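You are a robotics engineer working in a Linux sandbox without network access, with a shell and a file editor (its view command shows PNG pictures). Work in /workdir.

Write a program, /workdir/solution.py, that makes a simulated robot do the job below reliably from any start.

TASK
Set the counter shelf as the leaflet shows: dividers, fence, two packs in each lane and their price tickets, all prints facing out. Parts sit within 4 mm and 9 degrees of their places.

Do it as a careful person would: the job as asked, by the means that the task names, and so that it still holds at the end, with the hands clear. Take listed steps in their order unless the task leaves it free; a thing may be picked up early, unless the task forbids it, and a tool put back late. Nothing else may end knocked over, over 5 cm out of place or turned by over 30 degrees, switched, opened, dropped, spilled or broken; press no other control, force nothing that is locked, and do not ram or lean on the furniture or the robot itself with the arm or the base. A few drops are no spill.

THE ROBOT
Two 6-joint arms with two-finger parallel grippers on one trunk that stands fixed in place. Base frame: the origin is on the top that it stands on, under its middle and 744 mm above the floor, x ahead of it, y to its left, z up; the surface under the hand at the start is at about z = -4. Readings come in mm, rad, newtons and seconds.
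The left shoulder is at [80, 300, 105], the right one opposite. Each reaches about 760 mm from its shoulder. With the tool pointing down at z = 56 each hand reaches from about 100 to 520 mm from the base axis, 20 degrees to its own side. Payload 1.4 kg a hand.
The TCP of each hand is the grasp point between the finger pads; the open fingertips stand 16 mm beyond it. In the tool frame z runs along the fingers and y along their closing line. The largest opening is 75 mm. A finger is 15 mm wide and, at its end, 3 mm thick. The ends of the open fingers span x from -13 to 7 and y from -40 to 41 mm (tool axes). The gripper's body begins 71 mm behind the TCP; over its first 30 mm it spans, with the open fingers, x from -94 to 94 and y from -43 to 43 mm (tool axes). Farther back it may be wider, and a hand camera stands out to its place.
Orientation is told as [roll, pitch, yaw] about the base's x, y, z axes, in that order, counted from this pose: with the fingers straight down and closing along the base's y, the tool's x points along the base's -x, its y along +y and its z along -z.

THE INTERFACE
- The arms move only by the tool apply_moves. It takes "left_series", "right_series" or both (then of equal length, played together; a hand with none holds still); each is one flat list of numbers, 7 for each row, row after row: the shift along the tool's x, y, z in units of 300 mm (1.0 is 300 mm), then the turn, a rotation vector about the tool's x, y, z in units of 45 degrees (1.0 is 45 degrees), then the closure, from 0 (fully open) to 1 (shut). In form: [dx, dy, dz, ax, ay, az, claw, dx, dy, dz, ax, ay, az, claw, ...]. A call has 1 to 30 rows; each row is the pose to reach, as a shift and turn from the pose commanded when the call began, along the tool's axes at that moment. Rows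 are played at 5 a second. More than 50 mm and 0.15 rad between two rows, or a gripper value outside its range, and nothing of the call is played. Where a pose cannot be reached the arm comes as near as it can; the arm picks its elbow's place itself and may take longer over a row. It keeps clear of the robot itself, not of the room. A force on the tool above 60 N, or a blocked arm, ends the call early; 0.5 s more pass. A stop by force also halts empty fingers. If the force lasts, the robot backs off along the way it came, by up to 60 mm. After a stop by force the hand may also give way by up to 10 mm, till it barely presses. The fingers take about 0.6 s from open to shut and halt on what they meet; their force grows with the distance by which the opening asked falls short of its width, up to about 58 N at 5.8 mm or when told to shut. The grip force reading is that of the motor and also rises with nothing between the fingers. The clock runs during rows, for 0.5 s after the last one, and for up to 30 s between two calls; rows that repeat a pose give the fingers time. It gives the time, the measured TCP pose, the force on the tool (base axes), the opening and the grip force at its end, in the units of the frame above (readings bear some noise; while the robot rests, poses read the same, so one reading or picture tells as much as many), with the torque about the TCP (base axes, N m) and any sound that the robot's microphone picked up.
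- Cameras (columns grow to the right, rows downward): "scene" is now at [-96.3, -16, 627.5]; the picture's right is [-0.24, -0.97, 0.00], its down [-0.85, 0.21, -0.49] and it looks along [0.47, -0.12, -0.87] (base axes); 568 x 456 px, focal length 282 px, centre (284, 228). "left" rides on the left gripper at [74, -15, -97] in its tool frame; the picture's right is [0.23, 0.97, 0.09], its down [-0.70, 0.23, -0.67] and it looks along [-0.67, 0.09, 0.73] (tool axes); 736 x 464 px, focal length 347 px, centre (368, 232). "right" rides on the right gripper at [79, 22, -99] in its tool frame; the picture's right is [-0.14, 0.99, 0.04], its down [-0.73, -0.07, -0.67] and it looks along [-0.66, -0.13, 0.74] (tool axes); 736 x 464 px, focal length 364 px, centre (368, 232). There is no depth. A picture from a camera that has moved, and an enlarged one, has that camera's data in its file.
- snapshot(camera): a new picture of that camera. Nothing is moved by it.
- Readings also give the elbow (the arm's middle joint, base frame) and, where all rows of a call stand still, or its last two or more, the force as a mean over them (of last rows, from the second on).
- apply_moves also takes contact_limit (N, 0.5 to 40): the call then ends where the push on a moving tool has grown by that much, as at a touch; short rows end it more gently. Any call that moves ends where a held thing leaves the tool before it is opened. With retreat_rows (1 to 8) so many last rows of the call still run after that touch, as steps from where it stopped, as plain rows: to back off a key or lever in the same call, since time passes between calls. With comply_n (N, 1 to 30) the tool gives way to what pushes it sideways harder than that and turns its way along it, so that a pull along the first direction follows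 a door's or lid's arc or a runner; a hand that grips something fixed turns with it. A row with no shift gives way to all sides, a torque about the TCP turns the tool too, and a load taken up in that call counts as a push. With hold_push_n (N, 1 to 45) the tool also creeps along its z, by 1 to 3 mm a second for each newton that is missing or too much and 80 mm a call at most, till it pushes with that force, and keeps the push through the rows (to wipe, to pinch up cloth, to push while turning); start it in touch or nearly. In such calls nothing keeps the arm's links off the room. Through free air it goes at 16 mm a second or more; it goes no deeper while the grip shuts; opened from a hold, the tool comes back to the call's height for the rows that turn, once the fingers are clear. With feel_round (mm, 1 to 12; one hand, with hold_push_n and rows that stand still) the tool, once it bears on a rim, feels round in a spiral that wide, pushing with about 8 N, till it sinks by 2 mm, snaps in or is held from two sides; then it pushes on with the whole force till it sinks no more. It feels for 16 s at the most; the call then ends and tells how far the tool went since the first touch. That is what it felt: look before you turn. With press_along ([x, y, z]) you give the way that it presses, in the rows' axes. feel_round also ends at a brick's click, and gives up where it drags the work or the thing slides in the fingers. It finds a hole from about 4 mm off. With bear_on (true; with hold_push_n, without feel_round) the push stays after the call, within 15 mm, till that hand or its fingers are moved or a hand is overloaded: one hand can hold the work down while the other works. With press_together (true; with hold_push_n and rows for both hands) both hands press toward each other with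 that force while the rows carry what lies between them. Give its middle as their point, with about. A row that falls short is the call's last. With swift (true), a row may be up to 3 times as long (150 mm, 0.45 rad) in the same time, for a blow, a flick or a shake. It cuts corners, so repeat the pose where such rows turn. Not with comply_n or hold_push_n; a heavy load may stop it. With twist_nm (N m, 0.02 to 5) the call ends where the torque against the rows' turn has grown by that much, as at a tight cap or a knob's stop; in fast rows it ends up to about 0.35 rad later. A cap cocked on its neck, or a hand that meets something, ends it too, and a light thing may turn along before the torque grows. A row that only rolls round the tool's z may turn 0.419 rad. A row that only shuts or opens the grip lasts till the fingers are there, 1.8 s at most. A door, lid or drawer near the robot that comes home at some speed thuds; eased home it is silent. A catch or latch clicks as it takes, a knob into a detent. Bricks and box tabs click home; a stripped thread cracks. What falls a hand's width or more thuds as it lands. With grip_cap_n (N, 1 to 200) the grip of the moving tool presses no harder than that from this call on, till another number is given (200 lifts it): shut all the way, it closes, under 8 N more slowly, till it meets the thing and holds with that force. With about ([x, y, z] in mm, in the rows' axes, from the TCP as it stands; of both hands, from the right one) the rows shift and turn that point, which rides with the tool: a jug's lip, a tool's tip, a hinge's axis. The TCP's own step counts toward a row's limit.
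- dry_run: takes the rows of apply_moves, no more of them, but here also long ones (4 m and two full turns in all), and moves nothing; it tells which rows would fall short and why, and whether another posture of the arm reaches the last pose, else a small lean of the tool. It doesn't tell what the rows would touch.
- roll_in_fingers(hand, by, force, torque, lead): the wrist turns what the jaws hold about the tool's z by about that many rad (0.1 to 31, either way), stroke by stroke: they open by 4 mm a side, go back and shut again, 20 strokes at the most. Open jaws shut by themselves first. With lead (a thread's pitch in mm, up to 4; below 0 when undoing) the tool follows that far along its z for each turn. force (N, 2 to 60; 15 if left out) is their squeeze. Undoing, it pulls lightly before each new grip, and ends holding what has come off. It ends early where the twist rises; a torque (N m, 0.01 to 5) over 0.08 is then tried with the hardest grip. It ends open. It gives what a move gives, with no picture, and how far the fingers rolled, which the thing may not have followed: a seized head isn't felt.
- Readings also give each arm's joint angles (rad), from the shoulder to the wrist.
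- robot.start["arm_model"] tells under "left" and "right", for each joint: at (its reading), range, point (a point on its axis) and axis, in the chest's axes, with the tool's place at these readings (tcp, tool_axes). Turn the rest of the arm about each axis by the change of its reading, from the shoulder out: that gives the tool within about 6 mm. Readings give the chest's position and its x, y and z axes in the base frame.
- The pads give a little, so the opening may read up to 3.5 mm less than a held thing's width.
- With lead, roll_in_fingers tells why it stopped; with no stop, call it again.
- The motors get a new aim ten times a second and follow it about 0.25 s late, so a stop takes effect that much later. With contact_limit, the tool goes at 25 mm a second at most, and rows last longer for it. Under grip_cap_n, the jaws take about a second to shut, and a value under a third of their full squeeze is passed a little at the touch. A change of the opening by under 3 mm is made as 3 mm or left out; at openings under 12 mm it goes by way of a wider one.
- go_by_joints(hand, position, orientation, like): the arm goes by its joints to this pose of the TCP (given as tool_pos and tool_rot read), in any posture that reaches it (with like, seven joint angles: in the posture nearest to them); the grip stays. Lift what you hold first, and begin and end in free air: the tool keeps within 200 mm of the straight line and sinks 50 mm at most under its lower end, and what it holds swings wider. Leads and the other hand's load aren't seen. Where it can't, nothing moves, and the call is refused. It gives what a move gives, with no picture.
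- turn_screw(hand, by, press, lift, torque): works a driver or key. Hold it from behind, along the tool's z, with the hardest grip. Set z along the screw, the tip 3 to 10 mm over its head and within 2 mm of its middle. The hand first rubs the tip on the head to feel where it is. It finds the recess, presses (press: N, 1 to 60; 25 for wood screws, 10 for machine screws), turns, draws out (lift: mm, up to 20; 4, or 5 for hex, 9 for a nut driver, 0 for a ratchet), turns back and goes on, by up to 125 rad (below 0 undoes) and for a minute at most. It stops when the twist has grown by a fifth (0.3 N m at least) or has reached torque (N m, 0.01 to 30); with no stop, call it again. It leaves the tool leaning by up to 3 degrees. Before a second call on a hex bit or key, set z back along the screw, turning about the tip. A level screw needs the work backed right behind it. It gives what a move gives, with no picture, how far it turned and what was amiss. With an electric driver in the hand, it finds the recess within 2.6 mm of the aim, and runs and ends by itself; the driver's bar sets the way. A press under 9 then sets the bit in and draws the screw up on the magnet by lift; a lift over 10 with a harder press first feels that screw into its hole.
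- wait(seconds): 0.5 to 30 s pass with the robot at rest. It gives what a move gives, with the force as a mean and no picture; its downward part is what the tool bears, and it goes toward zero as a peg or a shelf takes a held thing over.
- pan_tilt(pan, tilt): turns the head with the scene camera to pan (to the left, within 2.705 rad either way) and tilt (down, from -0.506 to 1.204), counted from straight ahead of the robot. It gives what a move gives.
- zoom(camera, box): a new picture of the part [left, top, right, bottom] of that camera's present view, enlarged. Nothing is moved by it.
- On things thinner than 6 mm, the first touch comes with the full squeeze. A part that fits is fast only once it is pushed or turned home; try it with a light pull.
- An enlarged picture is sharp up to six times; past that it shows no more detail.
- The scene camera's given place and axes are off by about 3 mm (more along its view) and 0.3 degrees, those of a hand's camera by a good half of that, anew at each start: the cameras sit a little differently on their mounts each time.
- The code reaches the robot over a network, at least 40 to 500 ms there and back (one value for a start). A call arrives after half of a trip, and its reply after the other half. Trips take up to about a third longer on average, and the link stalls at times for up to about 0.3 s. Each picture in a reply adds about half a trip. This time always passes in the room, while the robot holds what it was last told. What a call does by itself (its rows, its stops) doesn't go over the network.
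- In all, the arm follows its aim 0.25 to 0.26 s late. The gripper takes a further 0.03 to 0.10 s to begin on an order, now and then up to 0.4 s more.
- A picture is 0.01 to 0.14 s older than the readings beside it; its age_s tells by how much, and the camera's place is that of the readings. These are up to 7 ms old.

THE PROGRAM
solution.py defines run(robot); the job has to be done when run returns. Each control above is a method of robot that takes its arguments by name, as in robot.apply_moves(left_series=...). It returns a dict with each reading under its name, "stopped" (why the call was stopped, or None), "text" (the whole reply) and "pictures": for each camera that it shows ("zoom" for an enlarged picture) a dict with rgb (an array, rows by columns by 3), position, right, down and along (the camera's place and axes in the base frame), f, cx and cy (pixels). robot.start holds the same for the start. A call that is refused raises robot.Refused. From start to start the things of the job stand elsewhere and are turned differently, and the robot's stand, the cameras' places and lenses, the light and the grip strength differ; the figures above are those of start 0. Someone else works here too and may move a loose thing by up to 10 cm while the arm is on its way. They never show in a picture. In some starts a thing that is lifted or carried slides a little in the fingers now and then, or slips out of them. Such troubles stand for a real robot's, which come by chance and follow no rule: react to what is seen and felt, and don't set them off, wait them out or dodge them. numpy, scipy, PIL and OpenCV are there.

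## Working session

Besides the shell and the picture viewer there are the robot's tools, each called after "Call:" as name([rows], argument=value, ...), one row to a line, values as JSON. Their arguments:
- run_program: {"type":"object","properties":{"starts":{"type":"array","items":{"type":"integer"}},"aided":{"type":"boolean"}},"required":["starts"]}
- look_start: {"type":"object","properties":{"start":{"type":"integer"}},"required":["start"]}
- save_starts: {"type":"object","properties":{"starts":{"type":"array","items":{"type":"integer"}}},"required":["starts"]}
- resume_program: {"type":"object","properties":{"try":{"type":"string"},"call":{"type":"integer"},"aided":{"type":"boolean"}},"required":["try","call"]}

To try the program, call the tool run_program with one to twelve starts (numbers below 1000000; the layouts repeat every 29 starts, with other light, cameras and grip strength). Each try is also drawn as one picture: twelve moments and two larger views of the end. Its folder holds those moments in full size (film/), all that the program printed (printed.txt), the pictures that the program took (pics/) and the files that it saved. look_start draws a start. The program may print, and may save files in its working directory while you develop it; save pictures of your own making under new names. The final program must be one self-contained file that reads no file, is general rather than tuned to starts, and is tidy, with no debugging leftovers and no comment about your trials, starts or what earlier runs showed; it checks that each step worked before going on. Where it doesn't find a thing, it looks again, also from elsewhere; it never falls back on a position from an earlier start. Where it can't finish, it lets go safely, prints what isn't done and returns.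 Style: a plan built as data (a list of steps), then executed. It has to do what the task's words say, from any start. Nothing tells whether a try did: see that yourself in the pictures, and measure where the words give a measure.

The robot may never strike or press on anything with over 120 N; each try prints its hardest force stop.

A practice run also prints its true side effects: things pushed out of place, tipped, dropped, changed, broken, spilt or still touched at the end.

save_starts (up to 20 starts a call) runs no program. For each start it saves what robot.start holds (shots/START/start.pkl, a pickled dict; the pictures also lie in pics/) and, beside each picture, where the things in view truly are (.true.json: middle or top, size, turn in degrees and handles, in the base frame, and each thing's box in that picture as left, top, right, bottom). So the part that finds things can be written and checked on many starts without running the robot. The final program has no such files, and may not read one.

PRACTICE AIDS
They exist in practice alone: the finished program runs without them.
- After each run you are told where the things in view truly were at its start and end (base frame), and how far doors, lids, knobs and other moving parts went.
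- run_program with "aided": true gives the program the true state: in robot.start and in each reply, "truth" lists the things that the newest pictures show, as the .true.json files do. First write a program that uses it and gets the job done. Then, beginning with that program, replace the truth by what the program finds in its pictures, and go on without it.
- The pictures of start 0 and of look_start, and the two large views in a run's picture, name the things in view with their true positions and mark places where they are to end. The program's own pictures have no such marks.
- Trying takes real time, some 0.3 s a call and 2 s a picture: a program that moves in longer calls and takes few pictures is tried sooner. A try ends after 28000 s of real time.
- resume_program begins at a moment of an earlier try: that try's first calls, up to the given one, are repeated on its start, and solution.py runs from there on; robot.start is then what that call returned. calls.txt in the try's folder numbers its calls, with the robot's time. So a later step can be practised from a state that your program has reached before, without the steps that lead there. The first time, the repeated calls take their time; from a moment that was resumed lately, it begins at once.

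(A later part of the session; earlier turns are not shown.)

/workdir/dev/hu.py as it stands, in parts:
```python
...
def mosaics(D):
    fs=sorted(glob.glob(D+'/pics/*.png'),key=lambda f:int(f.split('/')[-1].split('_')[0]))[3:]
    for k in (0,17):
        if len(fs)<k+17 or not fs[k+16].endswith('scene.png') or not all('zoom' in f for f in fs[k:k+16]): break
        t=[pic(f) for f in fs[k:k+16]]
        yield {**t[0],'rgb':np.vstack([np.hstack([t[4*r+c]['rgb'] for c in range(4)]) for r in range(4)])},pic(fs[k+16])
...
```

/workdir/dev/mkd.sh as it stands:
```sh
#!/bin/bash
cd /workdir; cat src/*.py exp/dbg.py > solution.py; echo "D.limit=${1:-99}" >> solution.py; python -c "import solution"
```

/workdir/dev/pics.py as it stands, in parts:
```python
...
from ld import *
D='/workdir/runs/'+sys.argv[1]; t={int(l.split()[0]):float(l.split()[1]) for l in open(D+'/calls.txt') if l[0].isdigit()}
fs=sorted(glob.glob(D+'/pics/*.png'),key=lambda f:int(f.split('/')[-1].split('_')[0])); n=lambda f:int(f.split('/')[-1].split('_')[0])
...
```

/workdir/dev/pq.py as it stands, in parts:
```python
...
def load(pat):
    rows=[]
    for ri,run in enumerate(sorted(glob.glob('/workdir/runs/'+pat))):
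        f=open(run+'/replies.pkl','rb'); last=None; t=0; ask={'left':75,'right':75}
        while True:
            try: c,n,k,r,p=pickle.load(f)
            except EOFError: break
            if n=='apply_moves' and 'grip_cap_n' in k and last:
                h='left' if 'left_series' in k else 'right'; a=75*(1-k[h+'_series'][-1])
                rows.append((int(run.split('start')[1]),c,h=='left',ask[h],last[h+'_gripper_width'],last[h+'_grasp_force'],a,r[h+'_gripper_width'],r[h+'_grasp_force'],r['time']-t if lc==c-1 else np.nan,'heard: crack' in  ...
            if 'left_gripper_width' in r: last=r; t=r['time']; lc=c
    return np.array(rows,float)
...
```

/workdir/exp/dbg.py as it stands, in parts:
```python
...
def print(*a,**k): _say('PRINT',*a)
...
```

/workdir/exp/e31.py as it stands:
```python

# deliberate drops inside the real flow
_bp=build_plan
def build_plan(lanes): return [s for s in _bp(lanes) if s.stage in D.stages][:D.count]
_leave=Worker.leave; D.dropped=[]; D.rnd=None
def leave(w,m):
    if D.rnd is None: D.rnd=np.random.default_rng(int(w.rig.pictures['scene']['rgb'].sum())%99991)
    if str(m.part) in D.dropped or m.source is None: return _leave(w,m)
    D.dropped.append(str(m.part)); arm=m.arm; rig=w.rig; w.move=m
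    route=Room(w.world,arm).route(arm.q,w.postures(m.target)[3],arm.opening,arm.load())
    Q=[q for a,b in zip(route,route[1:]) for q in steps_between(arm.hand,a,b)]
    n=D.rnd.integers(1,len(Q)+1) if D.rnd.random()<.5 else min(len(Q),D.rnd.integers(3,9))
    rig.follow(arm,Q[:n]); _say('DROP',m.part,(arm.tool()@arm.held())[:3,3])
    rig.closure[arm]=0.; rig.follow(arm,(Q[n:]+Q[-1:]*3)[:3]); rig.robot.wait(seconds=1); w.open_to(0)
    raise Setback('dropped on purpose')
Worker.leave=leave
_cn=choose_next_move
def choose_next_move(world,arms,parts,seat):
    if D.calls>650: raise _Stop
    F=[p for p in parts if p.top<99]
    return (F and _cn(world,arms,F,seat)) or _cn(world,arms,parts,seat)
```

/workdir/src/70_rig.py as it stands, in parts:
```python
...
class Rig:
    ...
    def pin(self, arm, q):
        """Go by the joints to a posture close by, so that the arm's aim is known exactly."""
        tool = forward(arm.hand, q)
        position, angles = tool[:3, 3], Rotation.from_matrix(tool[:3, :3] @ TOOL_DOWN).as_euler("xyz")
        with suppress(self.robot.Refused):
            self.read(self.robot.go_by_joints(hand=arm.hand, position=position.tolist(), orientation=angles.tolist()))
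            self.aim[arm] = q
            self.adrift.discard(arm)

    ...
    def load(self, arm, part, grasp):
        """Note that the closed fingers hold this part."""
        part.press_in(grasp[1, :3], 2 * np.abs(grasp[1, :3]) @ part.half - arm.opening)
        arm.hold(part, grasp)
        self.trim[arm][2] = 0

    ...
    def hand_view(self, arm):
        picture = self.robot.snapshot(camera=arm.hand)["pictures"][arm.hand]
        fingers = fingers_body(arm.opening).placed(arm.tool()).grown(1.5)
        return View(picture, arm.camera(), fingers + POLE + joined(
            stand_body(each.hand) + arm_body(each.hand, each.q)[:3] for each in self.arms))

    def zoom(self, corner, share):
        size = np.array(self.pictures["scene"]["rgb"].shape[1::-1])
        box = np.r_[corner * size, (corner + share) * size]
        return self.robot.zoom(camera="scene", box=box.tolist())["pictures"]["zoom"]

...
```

View /workdir/v/a.png

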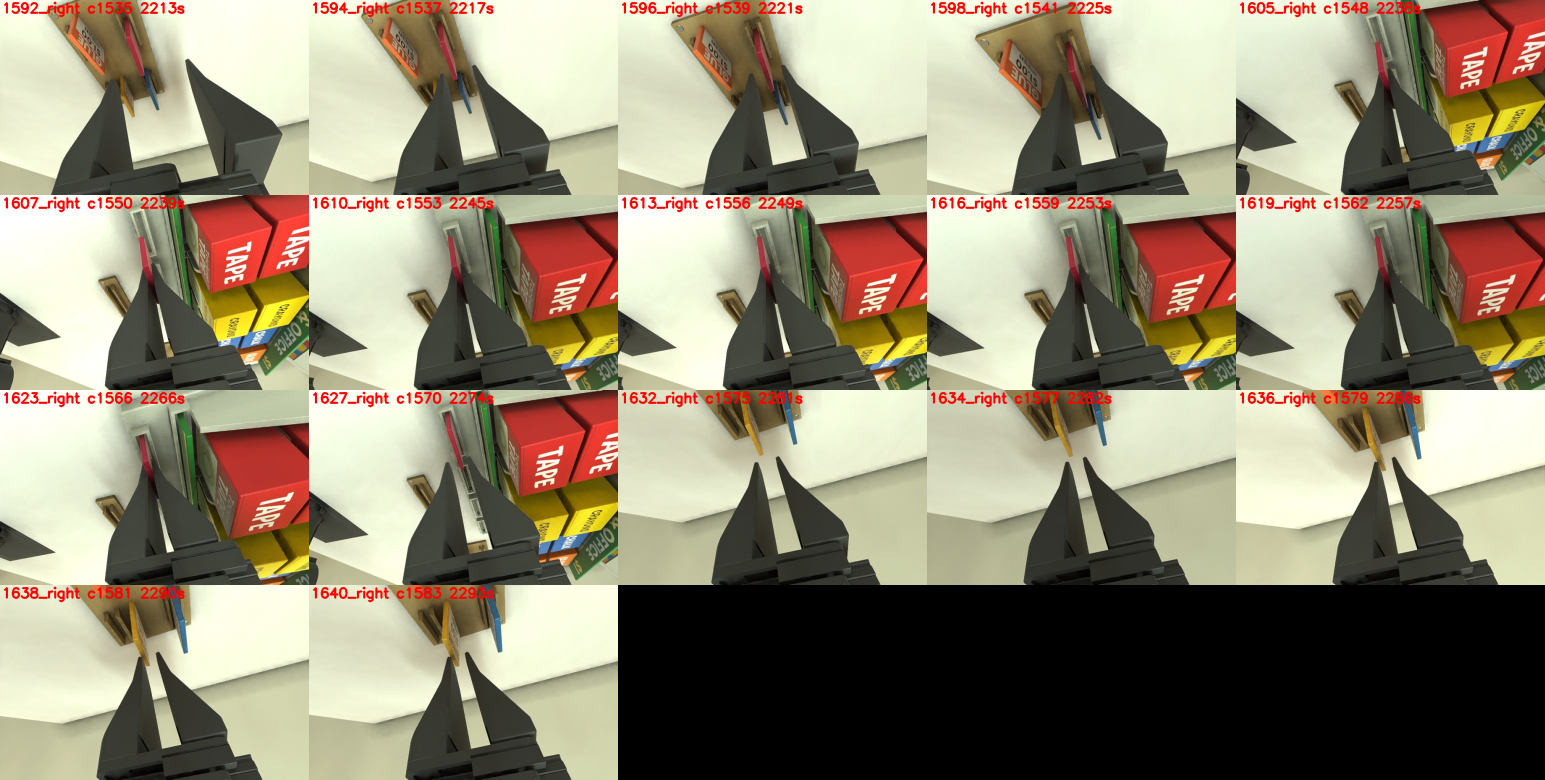

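```bash
cd /workdir && ls runs/065_start133/pics | grep png | awk -F_ '$1>=1632 && $1<=1660' | tr '\n' ' '; python3 - <<'EOF'
import cv2,glob,numpy as np
D='runs/065_start133/pics/'
ims=[]
for n in (1634,1636,1638,1640):
    i=cv2.imread(D+f'{n}_right.png')[0:260,230:490]; ims.append(cv2.resize(i,(416,416),interpolation=cv2.INTER_CUBIC))
z=[f for f in sorted(glob.glob(D+'*zoom.png')) if 1640<int(f.split('/')[-1].split('_')[0])<1665][:4]
print(z)
zs=[cv2.resize(cv2.imread(f),(416,334)) for f in z]
cv2.imwrite('v/a.png',np.vstack([np.hstack(ims),np.hstack(zs)]))
EOF
```

```text
1632_right.png 1634_right.png 1636_right.png 1638_right.png 1640_right.png 1641_zoom.png 1643_zoom.png 1644_scene.png 1648_zoom.png 1650_right.png 1652_right.png 1653_zoom.png 1654_scene.png 1655_zoom.png 1656_scene.png 1657_zoom.png 1658_scene.png 1659_zoom.png 1660_scene.png ['runs/065_start133/pics/1641_zoom.png', 'runs/065_start133/pics/1643_zoom.png', 'runs/065_start133/pics/1648_zoom.png', 'runs/065_start133/pics/1653_zoom.png']
```

View /workdir/v/a.png

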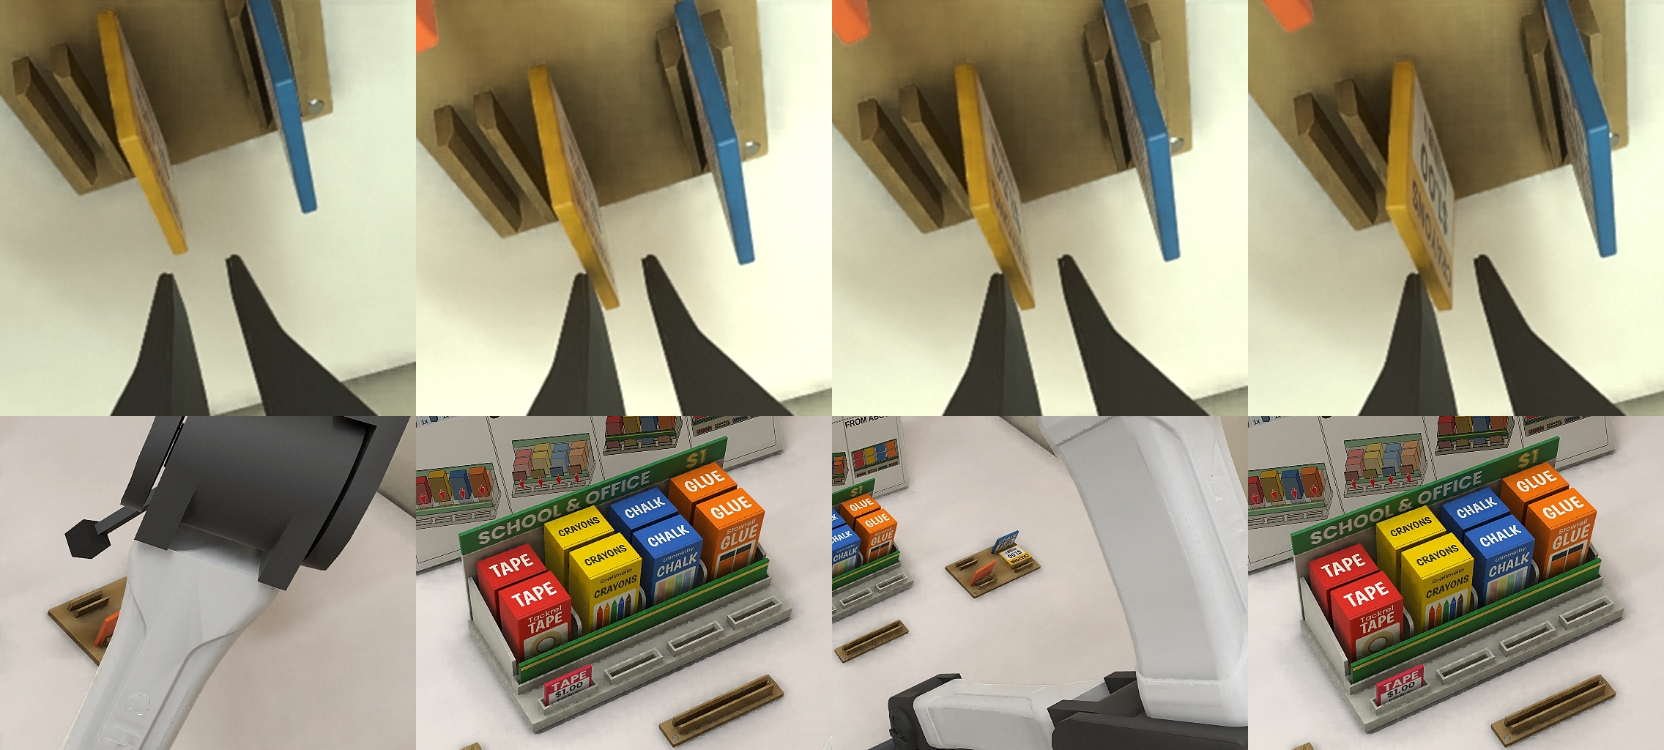

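```bash
cd /workdir && cat > dev/spot.py <<'EOF'
"""spot.py run x y z radius n [t0 t1]: crops round a point from the pictures that show it"""
import sys,glob,json,cv2,numpy as np
D='/workdir/runs/'+sys.argv[1]; P=np.array(sys.argv[2:5],float); R=float(sys.argv[5]); N=int(sys.argv[6])
t0,t1=(float(sys.argv[7]),float(sys.argv[8])) if len(sys.argv)>8 else (0,1e9)
L=[l.split() for l in open(D+'/calls.txt') if l[0].isdigit()]; shots=[(int(w[0]),float(w[1])) for w in L if w[3] in('snapshot','zoom')]
n=lambda f:int(f.split('/')[-1].split('_')[0]); fs=[f for f in sorted(glob.glob(D+'/pics/*.png'),key=n) if n(f)>0]
out=[]
for f,(c,t) in zip(fs,shots):
    if not t0<=t<=t1 or (len(sys.argv)>9 and sys.argv[9] not in f): continue
    try: j=json.load(open(f[:-4]+'.json'))
    except Exception: continue
    d=P-j['position']; z=d@j['along']
    if z<20: continue
    u,v,r=j['cx']+j['f']*(d@j['right'])/z,j['cy']+j['f']*(d@j['down'])/z,j['f']*R/z
    W,H=(736,464) if 'zoom' not in f and 'scene' not in f else (568,456)
    if r>25 and 5<u<W-5 and 5<v<H-5: out.append((f,c,t,u,v,r))
print(len(out)); out=[out[int(k)] for k in np.unique(np.linspace(0,len(out)-1,N).round())]; ims=[]
for f,c,t,u,v,r in out:
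    s=100/r; i=cv2.warpAffine(cv2.imread(f),np.array([[s,0,100-s*u],[0,s,100-s*v]]),(200,200),flags=cv2.INTER_CUBIC)
    cv2.putText(i,f'c{c} {t:.0f}',(2,14),0,.5,(0,0,255),2); ims.append(i)
ims+=[0*ims[0]]*(-len(ims)%8)
cv2.imwrite('/workdir/v/a.png',np.vstack([np.hstack(ims[k:k+8]) for k in range(0,len(ims),8)]))
EOF
head -c 400 runs/065_start133/pics/1641_zoom.json; python3 dev/spot.py 065_start133 288 -641 20 45 32 0 2285
```

```text
{"position": [-92.7, -32.3, 637.9], "right": [-0.433, -0.9014, 0.0], "down": [-0.7145, 0.3432, -0.6096], "along": [0.5495, -0.264, -0.7927], "f": 1324.1, "cx": -346.1, "cy": 397.7, "age_s": 0.041}107
```

View /workdir/v/a.png

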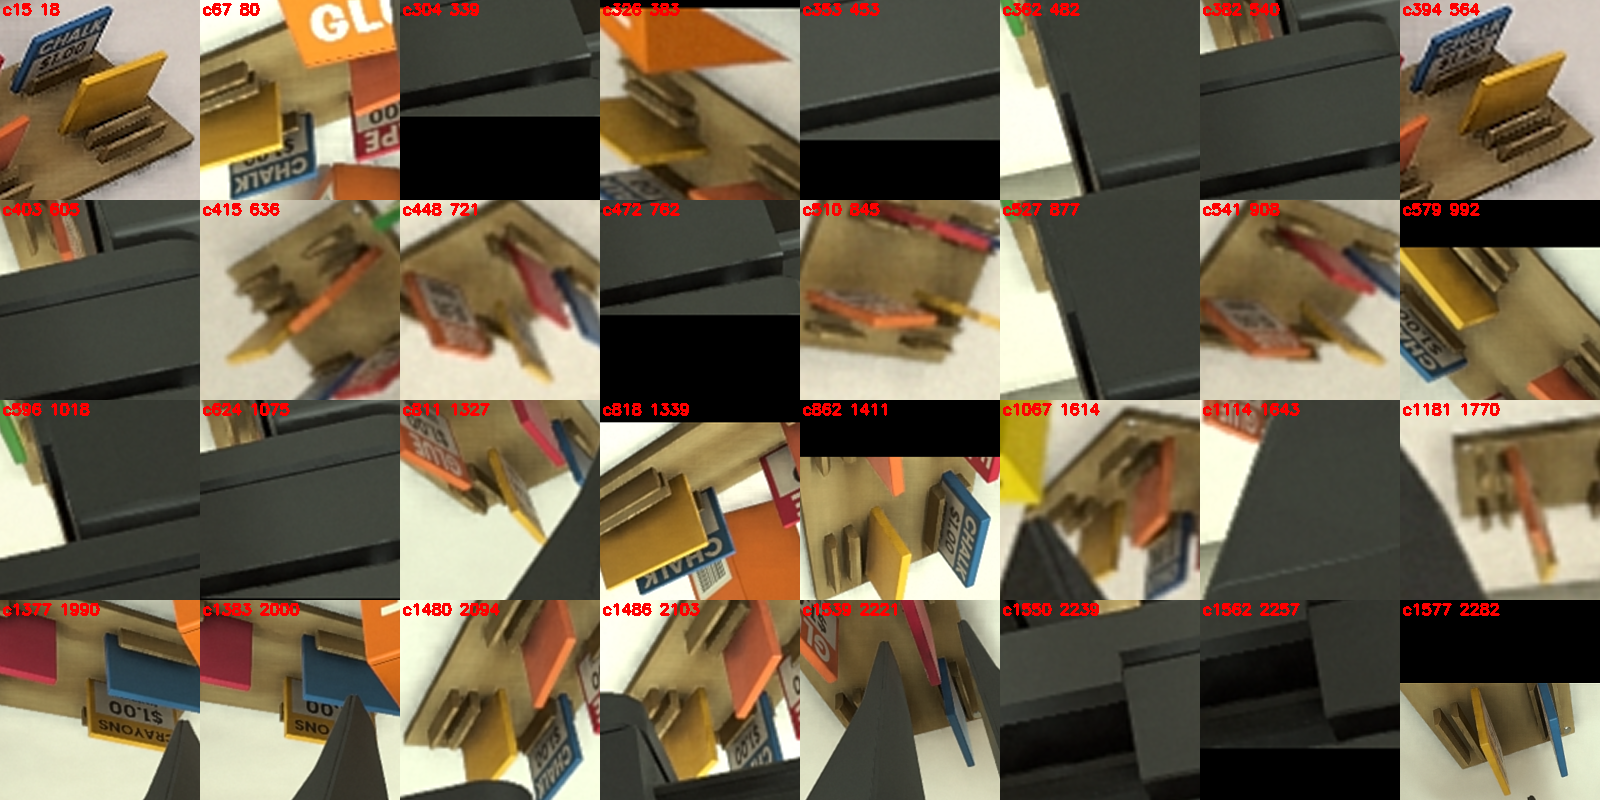

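```bash
cd /workdir && cat src/74_scout.py | sed -n 1,140p; grep -n "FINGER\b" -A6 src/24_body.py | head -40
```

```text
# ---------------------------------------------------------------------------
# Going about and looking round
# ---------------------------------------------------------------------------

ENOUGH_SIGHTINGS, SURE = 5, 0.7
# The share of a part's edges that must show for it to be taken as seen, and for no wider search to be needed.
SUPPORT = {"pack": (0.6, 0.7), "ticket": (0.55, 0.65), "fence": (0.45, 0.75), "divider": (0.3, 0.5)}


class Scout:
    """Moves the arms through free air, and keeps what is known of the table up to date."""

    def __init__(self, robot):
        self.rig, self.world = Rig(robot), World()
        self.random = np.random.default_rng(0)
        self.unseen = np.ones(GRID[::10, ::10].shape[:2])
        self.given_up = []  # the parts that the last survey didn't find

    def go(self, arm, goal, margin=24.0):
        """Take one arm to a posture; the other one is parked first."""
        for other in self.rig.arms:
            if other is not arm and goal is not PARKED and way_length([other.q, PARKED]) > 40:
                self.go(other, PARKED)
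        route = Room(self.world, arm).route(arm.q, goal, arm.opening, arm.load(), margin)
        if route is None:
            raise Setback(f"the {arm.hand} arm finds no free way")
        self.rig.travel(arm, route)

    def arrive(self, arm, goal):
        """Go to a posture among the things. If the shelf looks amiss from there, make way for the scene camera."""
        self.go(arm, goal)
        self.watch_shelf()
        shelf, blockers = self.world.shelf, bodies(self.world.parts) + arm.load().placed(arm.tool()).grown(2.5)
        fit = Fit([self.look(arm)], shelf.shape, shelf.at, shelf.scale, freedom((1, 1, 1)), blockers=blockers).refine()
        if fit.seen > 100 and fit.support < 0.5:
            self.park()
            self.watch_shelf()
            self.go(arm, goal)

    def park(self):
        for arm in self.rig.arms:
            self.go(arm, PARKED)

    def line(self, arm, goal, pivot, step):
        """Postures on the straight way of the tool to a pose. Out of reach, it leans about the pivot (tool frame)."""
        start, postures = arm.tool(), []
        distance, angle = gap(start, goal)
        for share in np.linspace(0, 1, 2 + int(max(distance, 150 * angle) / step))[1:]:
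            tool = between(start @ pose(pivot), goal @ pose(pivot), share)
            postures.append(arm.reach_leaning(tool @ pose(-pivot), tool[:3, 3], 0.4, 0.03))
        if any(q is None for q in postures):
            raise Setback(f"the {arm.hand} arm can't reach")
        return postures

    def survey(self):
        """Find whatever is missing: with the scene camera, and then with the hands' cameras."""
        world = self.world
        self.park()
        for aside in (PARKED, STRETCHED):
            if aside is PARKED or world.missing:
                for arm in self.rig.arms:
                    self.rig.travel(arm, [arm.q, aside])
                view = world.balance(self.rig.sharp_overview())
                world.take_in_fixtures(view, self.rig.overview())
                if world.lanes:
                    self.take_in(view, 0.1)
        for arm in self.rig.arms:
            self.rig.travel(arm, [arm.q, PARKED])
        if not world.lanes:
            raise Setback("the shelf or its leaflet is not to be seen")
        for _ in range(6):
            if world.missing:
                self.search()
        self.given_up = world.missing

    def take_in(self, view, left):
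        """Find parts in a view; so much is left of the chance that more are where it has looked."""
        self.world.take_in_parts(view)
        points = level(TABLE + 40, 10)
        self.unseen[view.sees(points.reshape(-1, 3), bodies(self.world.known)).reshape(self.unseen.shape)] *= left

    def search(self):
        """Look with a hand's camera where a missing part is likeliest to be."""
        world, points = self.world, level(TABLE + 40, 10)
        weights = self.unseen * np.exp(-(np.linalg.norm(points - world.shelf.at[:3, 3], axis=-1) / 330) ** 2)
        if any(part.kind != "pack" for part in world.missing):
            weights *= 1 + 30 * world.racks[::10, ::10]
        weights[shadow(bodies((world.shelf, world.leaflet)) + world.walls, TABLE)[::10, ::10]] = 0
        weights[points[..., 0] < -60] = 0
        points, weights = points[weights > 0.02 * weights.max()], weights[weights > 0.02 * weights.max()]
        blockers = bodies(world.known)

        def merit(view):
            return weights @ (view.sees(points, blockers, 30) & (np.linalg.norm(points - view.eye, axis=1) < 420))

        self.take_in(self.look(self.go_to_lookout(merit)), 0.05)

    def hunt(self, part):
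        """Look for a lost part round where it was last, and see to the things that it may have pushed."""
        world, last = self.world, part.last
        spot = np.array([*last[:2, 3], TABLE + 20])
        part.last, part.front, part.top = None, 0.0, 0.0
        self.park()
        views = [world.balance(self.rig.close_view(Boxes(spot, np.eye(3), (BOUNCE, BOUNCE, 20))))]
        at = self.track_down(part, last, spot, views)
        if at is not None:
            world.take_in_fallen(part, at)
        for other in world.loose:
            if gap(other.at, pose(spot))[0] < BOUNCE:
                self.refit(other, views, 1.5)
        for view in views:
            world.note_facing(view, [part])

    def track_down(self, part, last, spot, views):
        """Add views from more and more sides, till they show the part at its last pose or two finds agree."""
        known, finds = self.world.known, []
        for _ in range(5):
            around = self.random.normal(spot, (80, 80, 0), (60, 3))
            views.append(self.look_anew(part.body(finds).grown(8).corners()[0] if finds else around, views))
            stayed = Fit(views, part.shape, last, part.scale, tumbling(part, last, 1.5), blockers=bodies(known))
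            if part.shape.faint and stayed.search(500, 2).support > 0.65 and stayed.seen > 200:
                return stayed.at
            merit, at = find_anyhow(views, part, known, spot, [last, *finds])
            if merit > (0.55 if part.shape.faint else 0.42) and finds and gap(finds[0], at)[0] < 6:
                return at
            finds = [at] if merit > 0.3 else []
        return None

    def look_anew(self, points, views):
        """A hand's view of these points, from a side from which the earlier views haven't shown them."""
        blockers = bodies(self.world.known)
        earlier = [(unit(view.eye - points), view.sees(points, blockers)) for view in views]

        def merit(view):
            sights = view.eye - points
            news = np.prod([np.where(seen, np.linalg.norm(unit(sights) - sight, axis=1).clip(max=0.8), 1)
                            for sight, seen in earlier], axis=0)
            return np.mean(view.sees(points, blockers, 40) * news / np.linalg.norm(sights, axis=1))
9:FINGER = (((9, 16), -10, 3), ((2, 9), -16, 4), ((-6, 2), -23, 5), ((-14, -6), -30, 6.5), ((-22, -14), -37, 10),
10-          ((-30, -22), -43, 14), ((-39, -30), -50, 18), ((-50, -39), -72, 23), ((-64, -50), -94, 24))
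11-PALM = boxes([(-94, 8), (-43, 43), (-90, -64)])
12-POLE = (boxes([(-46, 70), (-58, 58), (-20, 15)])
13-        + boxes([(-17, 17), (-17, 17), (0, 560)]).placed(pose((12, 0, 0), rot_y(-0.233))))
14-
15-
--
19:    spans = [[(back, 7), (side * half, side * (half + thick)), z] for z, back, thick in FINGER for side in (-1, 1)]
20-    spans += [[(-94, 8), (-43, 43), (-90, -70)], [(-94, 8), (-half - 24, half + 24), (-76, -64)],
21-              [(-75, -13), (-31, 31), (-200, -88)]]
22-    if camera is not None:
23-        spans += [[(c - 17, c + 17) for c in camera + (8, 0, -8)],
24-                  [(-13, camera[0]), (min(0, camera[1]) - 7, max(0, camera[1]) + 7), (camera[2] - 18, camera[2])]]
25-    return boxes(*spans)
--
29:    return gripper_body(opening)[:2 * len(FINGER)]
30-
31-
32-def stand_body(hand):
33-    return boxes([(-40, 40), (-102, 102), (-125, -88)]).placed(pose(ARM_BASE[hand]))
34-
35-
```

```bash
cd /workdir && bash dev/mkd.sh 4 && echo "D.most=420" >> solution.py
```

```text
(no output)
```

Call:
run_program(starts=[133,129], aided=true)

```text
start 133: the program ran to its end; ended at 558 s after 385 calls; force stops 0; side effects: none; picture: runs/067_start133/film.png
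truly, at the start (base frame, mm): counter shelf middle [368.0, -316.0, 62.0], turned -86.0 degrees; shelf divider middle [264.0, -36.0, 28.0], turned -81.0 degrees; shelf divider middle [269.0, -71.0, 28.0], turned -84.0 degrees; shelf divider middle [258.0, -107.0, 28.0], turned -85.0 degrees; front fence middle [244.0, -342.0, 22.0], turned -87.0 degrees; tape pack middle [361.0, -126.0, 37.0], turned 53.0 degrees; tape pack middle [497.0, 56.0, 37.0], turned 121.0 degrees; red price ticket middle [308.0, -574.0, 22.0], turned -89.0 degrees; crayon box middle [146.0, -393.0, 45.0], turned -147.0 degrees; crayon box middle [460.0, -111.0, 45.0], turned -156.0 degrees; yellow price ticket middle [280.0, -641.0, 22.0], turned 89.0 degrees; chalk box middle [418.0, -562.0, 41.0], turned -23.0 degrees; chalk box middle [98.0, -651.0, 41.0], turned -130.0 degrees; blue price ticket middle [311.0, -638.0, 22.0], turned -87.0 degrees; glue stick pack middle [397.0, -631.0, 43.0], turned 139.0 degrees; glue stick pack middle [160.0, -531.0, 43.0], turned 78.0 degrees
truly, at the end (base frame, mm): counter shelf middle [368.0, -316.0, 62.0], turned -86.0 degrees; shelf divider middle [391.0, -315.0, 37.0], turned -87.0 degrees; shelf divider middle [386.0, -249.0, 37.0], turned -87.0 degrees; shelf divider middle [395.0, -381.0, 37.0], turned -86.0 degrees; front fence middle [341.0, -319.0, 32.0], turned 93.0 degrees; tape pack middle [361.0, -126.0, 37.0], turned 53.0 degrees; red price ticket middle [308.0, -574.0, 22.0], turned -89.0 degrees; crayon box middle [146.0, -393.0, 45.0], turned -147.0 degrees; yellow price ticket middle [280.0, -641.0, 22.0], turned 89.0 degrees; chalk box middle [418.0, -562.0, 41.0], turned -23.0 degrees; chalk box middle [98.0, -651.0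, 41.0], turned -130.0 degrees; blue price ticket middle [311.0, -638.0, 22.0], turned -87.0 degrees; glue stick pack middle [397.0, -631.0, 43.0], turned 139.0 degrees; glue stick pack middle [160.0, -531.0, 43.0], turned 78.0 degrees; orange price ticket middle [271.0, -560.0, 22.0], turned 99.0 degrees
cpu 71 calls 381
judge 4 ['red pack ([-91.1, -35.9, -15.5], 139.0, 0)', 'blue pack ([215.9, -9.5, -15.0], 63.0, 0)']

start 129: the program ran to its end; ended at 462 s after 278 calls; force stops 0; side effects: none; picture: runs/067_start129/film.png
truly, at the start (base frame, mm): counter shelf middle [396.0, -159.0, 57.0], turned 1.0 degrees; shelf divider middle [260.0, 44.0, 24.0], turned -88.0 degrees; shelf divider middle [261.0, 7.0, 24.0], turned -88.0 degrees; shelf divider middle [264.0, -20.0, 24.0], turned -86.0 degrees; front fence middle [235.0, -249.0, 18.0], turned -88.0 degrees; tape pack middle [98.0, -12.0, 33.0], turned -86.0 degrees; tape pack middle [413.0, -285.0, 33.0], turned -9.0 degrees; crayon box middle [93.0, -100.0, 41.0], turned -6.0 degrees; crayon box middle [457.0, -24.0, 41.0], turned -144.0 degrees; yellow price ticket middle [277.0, -544.0, 18.0], turned 100.0 degrees; chalk box middle [387.0, 63.0, 37.0], turned 74.0 degrees; chalk box middle [256.0, -642.0, 37.0], turned -171.0 degrees; blue price ticket middle [252.0, -547.0, 18.0], turned -88.0 degrees; glue stick pack middle [397.0, -383.0, 39.0], turned -143.0 degrees; glue stick pack middle [339.0, -312.0, 39.0], turned 121.0 degrees; orange swirl top middle [403.0, 314.0, 14.0], turned 137.0 degrees
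truly, at the end (base frame, mm): counter shelf middle [396.0, -157.0, 57.0], turned 1.0 degrees; shelf divider middle [332.0, -137.0, 33.0], turned 1.0 degrees; shelf divider middle [396.0, -136.0, 33.0], turned 1.0 degrees; shelf divider middle [460.0, -135.0, 33.0], turned 1.0 degrees; front fence middle [396.0, -183.0, 27.0], turned 1.0 degrees; tape pack middle [98.0, -12.0, 33.0], turned -86.0 degrees; tape pack middle [413.0, -285.0, 33.0], turned -9.0 degrees; red price ticket middle [264.0, -474.0, 18.0], turned 96.0 degrees; crayon box middle [93.0, -100.0, 41.0], turned -6.0 degrees; crayon box middle [457.0, -24.0, 41.0], turned -144.0 degrees; yellow price ticket middle [277.0, -544.0, 18.0], turned 100.0 degrees; chalk box middle [387.0, 63.0, 37.0], turned 74.0 degrees; chalk box middle [256.0, -642.0, 37.0], turned -171.0 degrees; blue price ticket middle [252.0, -547.0, 18.0], turned -88.0 degrees; glue stick pack middle [397.0, -383.0, 39.0], turned -143.0 degrees; glue stick pack middle [339.0, -312.0, 39.0], turned 121.0 degrees
cpu 64 calls 274
judge 4 ['red pack ([110.8, -169.2, -13.6], -10.0, 0)', 'blue pack ([-37.2, 179.2, -13.6], 73.0, 0)']
```

```bash
cd /workdir && grep -A60 "MOVE fence" runs/067_start133/log.txt | grep -v glide | sed -E 's/ +/ /g' | cut -c1-175 | head -62; tail -2 runs/067_start133/log.txt;  grep -E "^ +[0-9]+ c[0-9]+ (left|right)" runs/067_start133/log.txt; grep -c PRINT runs/067_start129/log.txt; grep PRINT runs/067_start129/log.txt
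```

```text
 310 c282 MOVE fence ('right', 'shelf', 0.9, [255.0, -347.0], [353.0, -323.0], 'z', [0.0, 0.0, -1.0], 'y', [0.0, -1.0, 0.0])
 318 c285 locate r True s0.78/1089 [-3.4 -2.2 -1.7 -0.2 0.7 -0.2]
 334 c290 open 21.7 21.1 0.0
 334 c291 locate r True s0.78/1106 [-2. -1.3 -1. -0.2 0.4 -0.1]
 334 c291 refit fence True #41 s0.93/104 [-1.2 -0.1 0.1 -0. 0. -0. ] front 0.0 False ERR [ 0.9 -1.6 -0.2] t0
 338 c293 locate r True s0.77/936 [-1.2 -0.2 -0.6 -0.1 0.5 0. ]
 338 c293 refit fence True #42 s0.95/95 [-0. -0.6 0.5 -0.1 -0. 0. ] front 0.0 False ERR [ 1.5 -1.6 0.2] t0
 343 c295 locate r True s0.76/784 [-0.9 -0.3 -0. -0.1 0.1 0. ]
 343 c295 refit fence True #43 s0.89/97 [ 0.2 0. -0. 0. 0. 0. ] front 0.0 False ERR [ 1.5 -1.5 0.2] t0
 345 c296 open 0 12.5 43.0
 347 c297 open 21.7 21.4 0.1
 347 c297 PRINT Setback: the fingers missed the fence.
 366 c306 locate l True #44 s0.72/2366 [-16.4 -4.9 4.2 -1.8 0.7 2.1]
 370 c309 locate l True #45 s0.67/2128 [-2. -3.6 -3.5 0.4 0.4 0.2]
 376 c312 locate l True #46 s0.75/2247 [ 5. 2.6 1.9 -0.9 0.5 0. ]
 382 c315 locate l True #47 s0.68/3042 [ 2.4 -3.9 4.4 -0.5 -0.4 0.1]
 388 c318 locate l True #48 s0.61/1201 [-4.1 1.9 -5.2 0.3 0.1 0.2]
 394 c320 locate l True s0.81/2179 [-1.2 -2.4 1.3 -0.3 0.3 -0.1]
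 394 c320 anyhow fence 2 0.84 [ 254. -347. 19.] ERR [ 1.1 -1. 0.7] t0
 410 c323 locate r True s0.69/1270 [ 0.5 -0.5 -2. -0.2 0.4 0.2]
 410 c323 anyhow fence 3 0.8 [ 254. -347. 19.] ERR [ 1.2 -1.1 0.3] t0
 410 c323 refit fence True #49 s0.80/824 [-0. 0.1 0.2 -0. 0. -0. ] front 0.0 top 0.0 False ERR [ 1.1 -1.1 0.5] t0
 410 c323 refit orange pack True #50 s0.89/272 [ 0. -0.5 -0.4 -0. -0.1 0.1] front 0.9 False ERR [ 1.7 0.9 -0.3] t0
 410 c323 refit yellow pack True #51 s0.78/413 [-0. -0.4 -0.1 -0.1 0.1 0.4] front 0.0 False ERR [ 1.7 -1.4 0.3] t0
 410 c323 refit orange ticket True #52 s0.77/297 [-0.7 -0.3 0.7 -0. -0. -0.5] front 0.6 False 
 410 c323 HUNT fence (array([ 254., -347., 19.]), [-0.0, 0.0, 1.0]) top 0.0 front 0.0 ERR [ 1.1 -1.1 0.5] t0
 410 c323 MOVE fence ('right', 'shelf', 0.9, [254.0, -347.0], [353.0, -323.0], 'z', [0.0, 0.0, -1.0], 'y', [0.0, 1.0, 0.0])
 419 c326 locate r True s0.87/696 [-2.7 2.4 -1. 0.2 0.1 0.1]
 421 c327 open 21.7 21.4 0.0
 421 c328 locate r True s0.88/699 [-1.1 1.2 -0.5 0.1 0. 0.1]
 421 c328 refit fence True #54 s0.93/67 [-0.2 -0. 0. 0. 0. -0.1] front 0.0 top 0.0 False ERR [ 1.1 -1.4 0.5] t0
 426 c330 locate r True s0.84/610 [-1. -0.1 0.4 0. 0.1 -0. ]
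 426 c330 refit fence True #55 s0.91/107 [-0. 0.2 0.2 0. 0. -0. ] front 0.0 top 0.0 False ERR [ 0.9 -1.4 0.7] t0
 430 c332 locate r True s0.84/522 [-0.4 -0.2 -0.2 0.1 -0. -0.1]
 430 c332 refit fence True #56 s0.85/110 [ 0.1 0.4 0.5 0.1 0. -0. ] front 0.0 top 0.0 False ERR [ 0.5 -1.2 1.1] t0
 432 c333 open 0 12.5 41.6
 434 c334 open 21.7 21.4 0.1
 434 c334 PRINT Setback: the fingers missed the fence.
 454 c342 locate r True s0.73/1284 [-0.8 0.1 -0.9 0.2 0. -0.1]
 454 c342 anyhow fence 2 0.8 [ 254. -346. 18.] ERR [ 0.7 -0.6 -0.2] t0
 470 c345 locate l True s0.80/2083 [-2. 0. -1.7 0.2 0.4 -0.2]
 470 c345 anyhow fence 3 0.79 [ 254. -346. 18.] ERR [ 0.3 -1.1 -0. ] t0
 470 c345 refit fence True #57 s0.79/726 [0.2 0.2 0.2 0. 0. 0.1] front 0.0 top 0.0 False ERR [ 0.1 -0.9 0.2] t0
 470 c345 refit orange pack True #58 s0.77/422 [-0.5 0.7 0.4 -0. 0. 0.5] front 0.9 False ERR [1. 0.4 0.1] t0
 470 c345 refit yellow pack True #59 s0.84/229 [ 0.2 -0.1 -0.5 -0. 0. -0.4] front 0.0 False ERR [ 1.8 -1.2 -0.2] t0
 470 c345 refit orange ticket True #60 s0.55/259 [-0.2 1.6 0.1 0. 0. 0.5] front 0.6 False 
 470 c345 HUNT fence (array([ 254., -346., 19.]), [0.0, 0.0, 1.0]) top 0.0 front 0.0 ERR [ 0.1 -0.9 0.2] t0
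 470 c345 MOVE fence ('right', 'shelf', 2.4, [254.0, -346.0], [353.0, -323.0], 'z', [0.0, 0.0, -1.0], 'y', [0.0, -1.0, 0.0])
 489 c349 locate r True s0.82/1089 [-1.7 -1.2 -0.2 -0.1 0.6 -0.2]
 492 c350 open 21.7 21.4 0.1
 492 c351 locate r True s0.82/1089 [-0.5 -0.5 0. -0.1 0.2 -0.2]
 492 c351 refit fence True #62 s0.91/104 [-0.1 -0.2 0.1 -0. -0. -0. ] front 0.0 top 0.0 False ERR [ 0.3 -1.1 0.3] t0
 496 c353 locate r True s0.82/959 [ 0.4 -0.1 0.2 -0.2 0.1 0.1]
 496 c353 refit fence True #63 s0.92/107 [ 0.6 -0.2 0.1 -0. -0. 0.1] front 0.0 top 0.0 False ERR [ 0.5 -0.5 0.4] t0
 500 c355 locate r True s0.86/785 [-0.5 0. 0.3 -0. 0. 0.1]
 500 c355 refit fence True #64 s0.88/110 [-0.4 -0. 0. -0. 0. 0. ] front 0.0 top 0.0 False ERR [ 0.5 -0.9 0.5] t0
 503 c356 open 0 3.0 48.5
 517 c363 locate r True s0.82/391 [-2.1 0.2 -1.2 0.2 0.3 0. ]
 517 c365 locate r True s0.82/391 [-0.7 0.1 -0.6 0.1 0.2 0.1]
 517 c365 shelf r True #65 s0.82/389 [-0.4 0.1 -0.4 0.1 0.2 0.1]
 517 c365 part [True, True] [ 0.1 0. -0. 0. 0.3 -0. ]
 517 c365 hold fence [ 0.4 0. -0.1 0. 0.3 -0. ] foot [ 2.2 -8. 34.8 0.6 -1.1 -0.3] ERR [ 0.3 -0.5 -0. ] t1 F [-1.0, 1.1, 0.1]
   553 c384 JUDGE blue ticket (array([284.3, -22. ,  -9. ]), -1.0, 0) False
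   553 c384 JUDGE orange ticket None False
   553 c381 left [  7.4  20.6  -3.7   9.6 -14.6 -48.    2.2  -1.    7.8   9.3   3.7   3.2  -8.4  12.9   0.4  -1.1  -1.   -0.2   0.8   1. ]
   553 c381 right [ -3.8  -0.9   3.2  61.2 -14.5 -12.5   0.3  -0.7  21.2  -2.1  -2.8  -3.9  -7.2  11.9  -1.7  -0.8  -2.9   2.3  -1.7   1.5]
1
   328 c210 PRINT Setback: the fingers missed the fence.
```

```bash
cd /workdir && grep -n "clutter" src/*.py | head -30; python3 - <<'EOF'
import re,glob,numpy as np,collections
res=collections.defaultdict(list)
for f in sorted(glob.glob('runs/0[4-5]*/log.txt')):
    cur=None
    for l in open(f):
        w=l.split()
        if len(w)>3 and w[2]=='MOVE': cur=w[3] if w[3] in('fence','divider') else w[4]
        if len(w)>5 and w[2]=='open' and cur in('fence','divider','ticket'): res[cur].append(float(w[3])); cur=None
for k,v in res.items():
    print(k,len(v),np.percentile(v,[0,1,5,10,25,50,75,100]))
EOF
cat dev/replay3.py | head -40
```

```text
src/45_world.py:22:        self.walls = self.clutter = Boxes()
src/45_world.py:88:        free &= ~shadow(bodies(self.known, [part]) + self.clutter + shunned, TABLE)
src/45_world.py:136:        self.note_clutter()
src/45_world.py:206:        self.note_clutter()
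src/45_world.py:208:    def note_clutter(self):
src/45_world.py:213:        self.clutter = joined(boxes([(x, x + side), (y, y + side), (TABLE, TABLE + height)]) for (x, y), height in zip(
src/60_plan.py:86:        others = bodies(world.known, [part]) + world.clutter + POLE.grown(8) + joined(map(stand_body, HANDS))
src/60_plan.py:115:        self.fixed = self.things + world.clutter + world.walls + boxes([(-150, 1000), (-1500, 1500), (-60, TABLE)])
divider 164 [10.8   10.926 12.    13.4   14.6   17.3   21.5   54.5  ]
fence 49 [10.4  10.4  10.44 10.5  10.7  12.4  21.5  21.9 ]
ticket 225 [10.5  10.5  10.9  11.38 12.4  13.7  17.9  22.  ]
"""replay.py srcdir run... : replays a run through its own sources and stores the filter's events"""
import sys,glob,pickle,json,os,cv2,numpy as np
os.chdir('/workdir')
for f in sorted(glob.glob(sys.argv[1]+'/*.py')): exec(compile(open(f).read(),f,'exec'))
class Fake:
    class Refused(Exception): pass
    def __init__(s,run):
        s.R=[]; f=open(f'runs/{run}/replies.pkl','rb')
        try:
            while 1: s.R.append(pickle.load(f))
        except EOFError: pass
        s.F=sorted(glob.glob(f'runs/{run}/pics/*.png'),key=lambda f:int(f.split('/')[-1].split('_')[0]))[3:]; s.n=0
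        p=f'runs/{run}/start.pkl'; s.start=pickle.load(open(p if os.path.exists(p) else f"shots/{run.split('start')[1]}/start.pkl",'rb'))
    def __getattr__(s,name):
        def g(**k):
            s.n,n,k0,r,P=s.R.pop(0); assert n==name,(s.n,n,name)
            for c,p in P.items():
                p['file']=s.F.pop(0); assert c in p['file'],(c,p['file']); p['rgb']=cv2.imread(p['file'])[:,:,::-1]
            return {**r,'pictures':P}
        return g
B=lambda b:(b.centres,b.axes,b.halves)
def W(): return [(t.kind,t.colour,t.at,t.scale,t.seat is not None) for t in S['w'].world.known]
def V(v): return (v.pic,v.at,B(v.blockers))
def pre(cls,name,fn):
    f=getattr(cls,name)
    def g(s,*a,**k): fn(s,*a,**k); return f(s,*a,**k)
    setattr(cls,name,g)
S={}
def ev(*a): S['E'].append((S['r'].n,*a))
pre(View,'__init__',lambda s,p,*a,**k:setattr(s,'pic',{a:b for a,b in p.items() if a!='rgb'}))
pre(Worker,'__init__',lambda s,*a:S.update(w=s))
def V(v): return (v.pic,v.at,B(v.blockers),v.white)
pre(Arm,'watch_part',lambda s,h,c,b:ev('hold',{k:(v.copy() if hasattr(v,'copy') else v) for k,v in vars(s).items() if k not in('is_allowed','part')},(s.part.kind,s.part.colour,None,s.part.scale),V(h),V(c),B(b)))
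for name in sys.argv[2:]:
    S.update(E=[],r=Fake(name))
    if name.startswith('035'):
        class D: stages=['back row']; count=4
        _say=lambda *a:0
        exec(open('exp/e31.py').read())
    try: run(S['r'])
```

```bash
cd /workdir && sed -n 1,30p src/45_world.py; sed -n 118,140p src/45_world.py; sed -n 196,216p src/45_world.py
```

```text
# ---------------------------------------------------------------------------
# What is known of the table
# ---------------------------------------------------------------------------

# The least merit of a find, and between which distances from the shelf it is looked for.
SOUGHT = {"pack": (0.6, 0, 700), "sign": (0.25, 320, 800), "fence": (0.45, 0, 500), "divider": (0.55, 0, 480),
          "ticket": (0.55, 0, 500)}
CLUTTER_CELLS, CLUTTER_HEIGHT = 10, 45.0
# How far apart two plates in one rack are at the most, and how far the rack reaches round each of them.
RACK_LENGTH, RACK_REACH = 130.0, 40.0


class World:
    """The things of the job, and where the table is free."""

    def __init__(self):
        self.shelf, self.leaflet, self.sign, self.lanes = Thing("shelf"), Thing("leaflet"), Thing("sign"), None
        self.parts = [Thing("divider") for _ in range(3)] + [Thing("fence")]
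        self.parts += [Thing(kind, colour) for kind in ("pack", "pack", "ticket") for colour in COLOURS]
        self.walls = self.clutter = Boxes()
        self.bare, self.taken, self.racks = (np.zeros(GRID.shape[:2], bool) for _ in range(3))

    @property
    def known(self):
        return [thing for thing in (self.shelf, self.leaflet, self.sign, *self.parts) if thing.at is not None]

    @property
    def missing(self):
        """Find in this view what is missing, and note which way the parts face and where the table is bare."""
        wanted, distance = self.missing, np.linalg.norm(GRID - self.shelf.at[:2, 3], axis=-1)
        for kind, (least, near, far) in SOUGHT.items():
            region = ~shadow(self.walls, TABLE) & (distance >= near) & (distance < far)
            self.seek(view, kind, least, region)
            fellows = [plate for plate in self.loose_plates if plate.kind == kind]
            self.seek(view, kind, least, shadow(bodies(fellows).grown(90), TABLE) if fellows else region)
        self.note_facing(view, wanted)
        self.note_table(view)

    def take_in_fallen(self, part, at):
        """Note a part that was found with any face up."""
        if at[2, 2] < -0.7:
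            at = at @ HEADSTAND
        if np.linalg.norm(lean_of(at)) < 0.08:
            at = pose(at[:3, 3], rot_of(lean_of(at)) @ at[:3, :3])
        self.put(part, at)
        self.taken &= self.racks | ~shadow(part.body().grown(30), TABLE)
        self.note_clutter()

    def seek(self, view, kind, least, region):
        """Give the best finds in this region to the missing things of one kind."""
        wanted = [each for each in (self.sign, *self.parts) if each.kind == kind and each.at is None]
        """Note where the view shows bare table, and where something unknown."""
        points = level(TABLE + 10)
        hidden = shadow(bodies(self.known).grown(6) + view.blockers, TABLE + 10, view.eye)
        seen = view.shows(points) & ~hidden & ~shadow(self.walls.grown(25), TABLE) & (GRID[..., 0] > 40)
        seen &= np.linalg.norm(GRID - view.eye[:2], axis=-1) < 1.6 * view.eye[2]
        _, saturation, brightness = view.tint(points)
        self.taken |= seen & ndimage.binary_opening((saturation > 0.3) | (brightness < 0.3))
        self.bare |= seen & (saturation < 0.2) & (ndimage.morphological_gradient(brightness, 2) < 0.1)
        self.bare |= shadow(bodies(part for part in self.parts if part.kind == "pack").grown(8), TABLE)
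        self.racks |= shadow(bodies(self.loose_plates).grown(60), TABLE)
        self.note_clutter()

    def note_clutter(self):
        """Stand boxes wherever something unknown is on the table."""
        tiles = [mask.reshape(-1, CLUTTER_CELLS, mask.shape[1] // CLUTTER_CELLS, CLUTTER_CELLS).mean(axis=(1, 3))
                 for mask in (self.taken, self.racks)]
        side = CELL * CLUTTER_CELLS
        self.clutter = joined(boxes([(x, x + side), (y, y + side), (TABLE, TABLE + height)]) for (x, y), height in zip(
            GRID[::CLUTTER_CELLS, ::CLUTTER_CELLS][tiles[0] > 0.1],
            np.where(tiles[1] > 0, RACK_TOP * self.shelf.scale, CLUTTER_HEIGHT)[tiles[0] > 0.1]))
```

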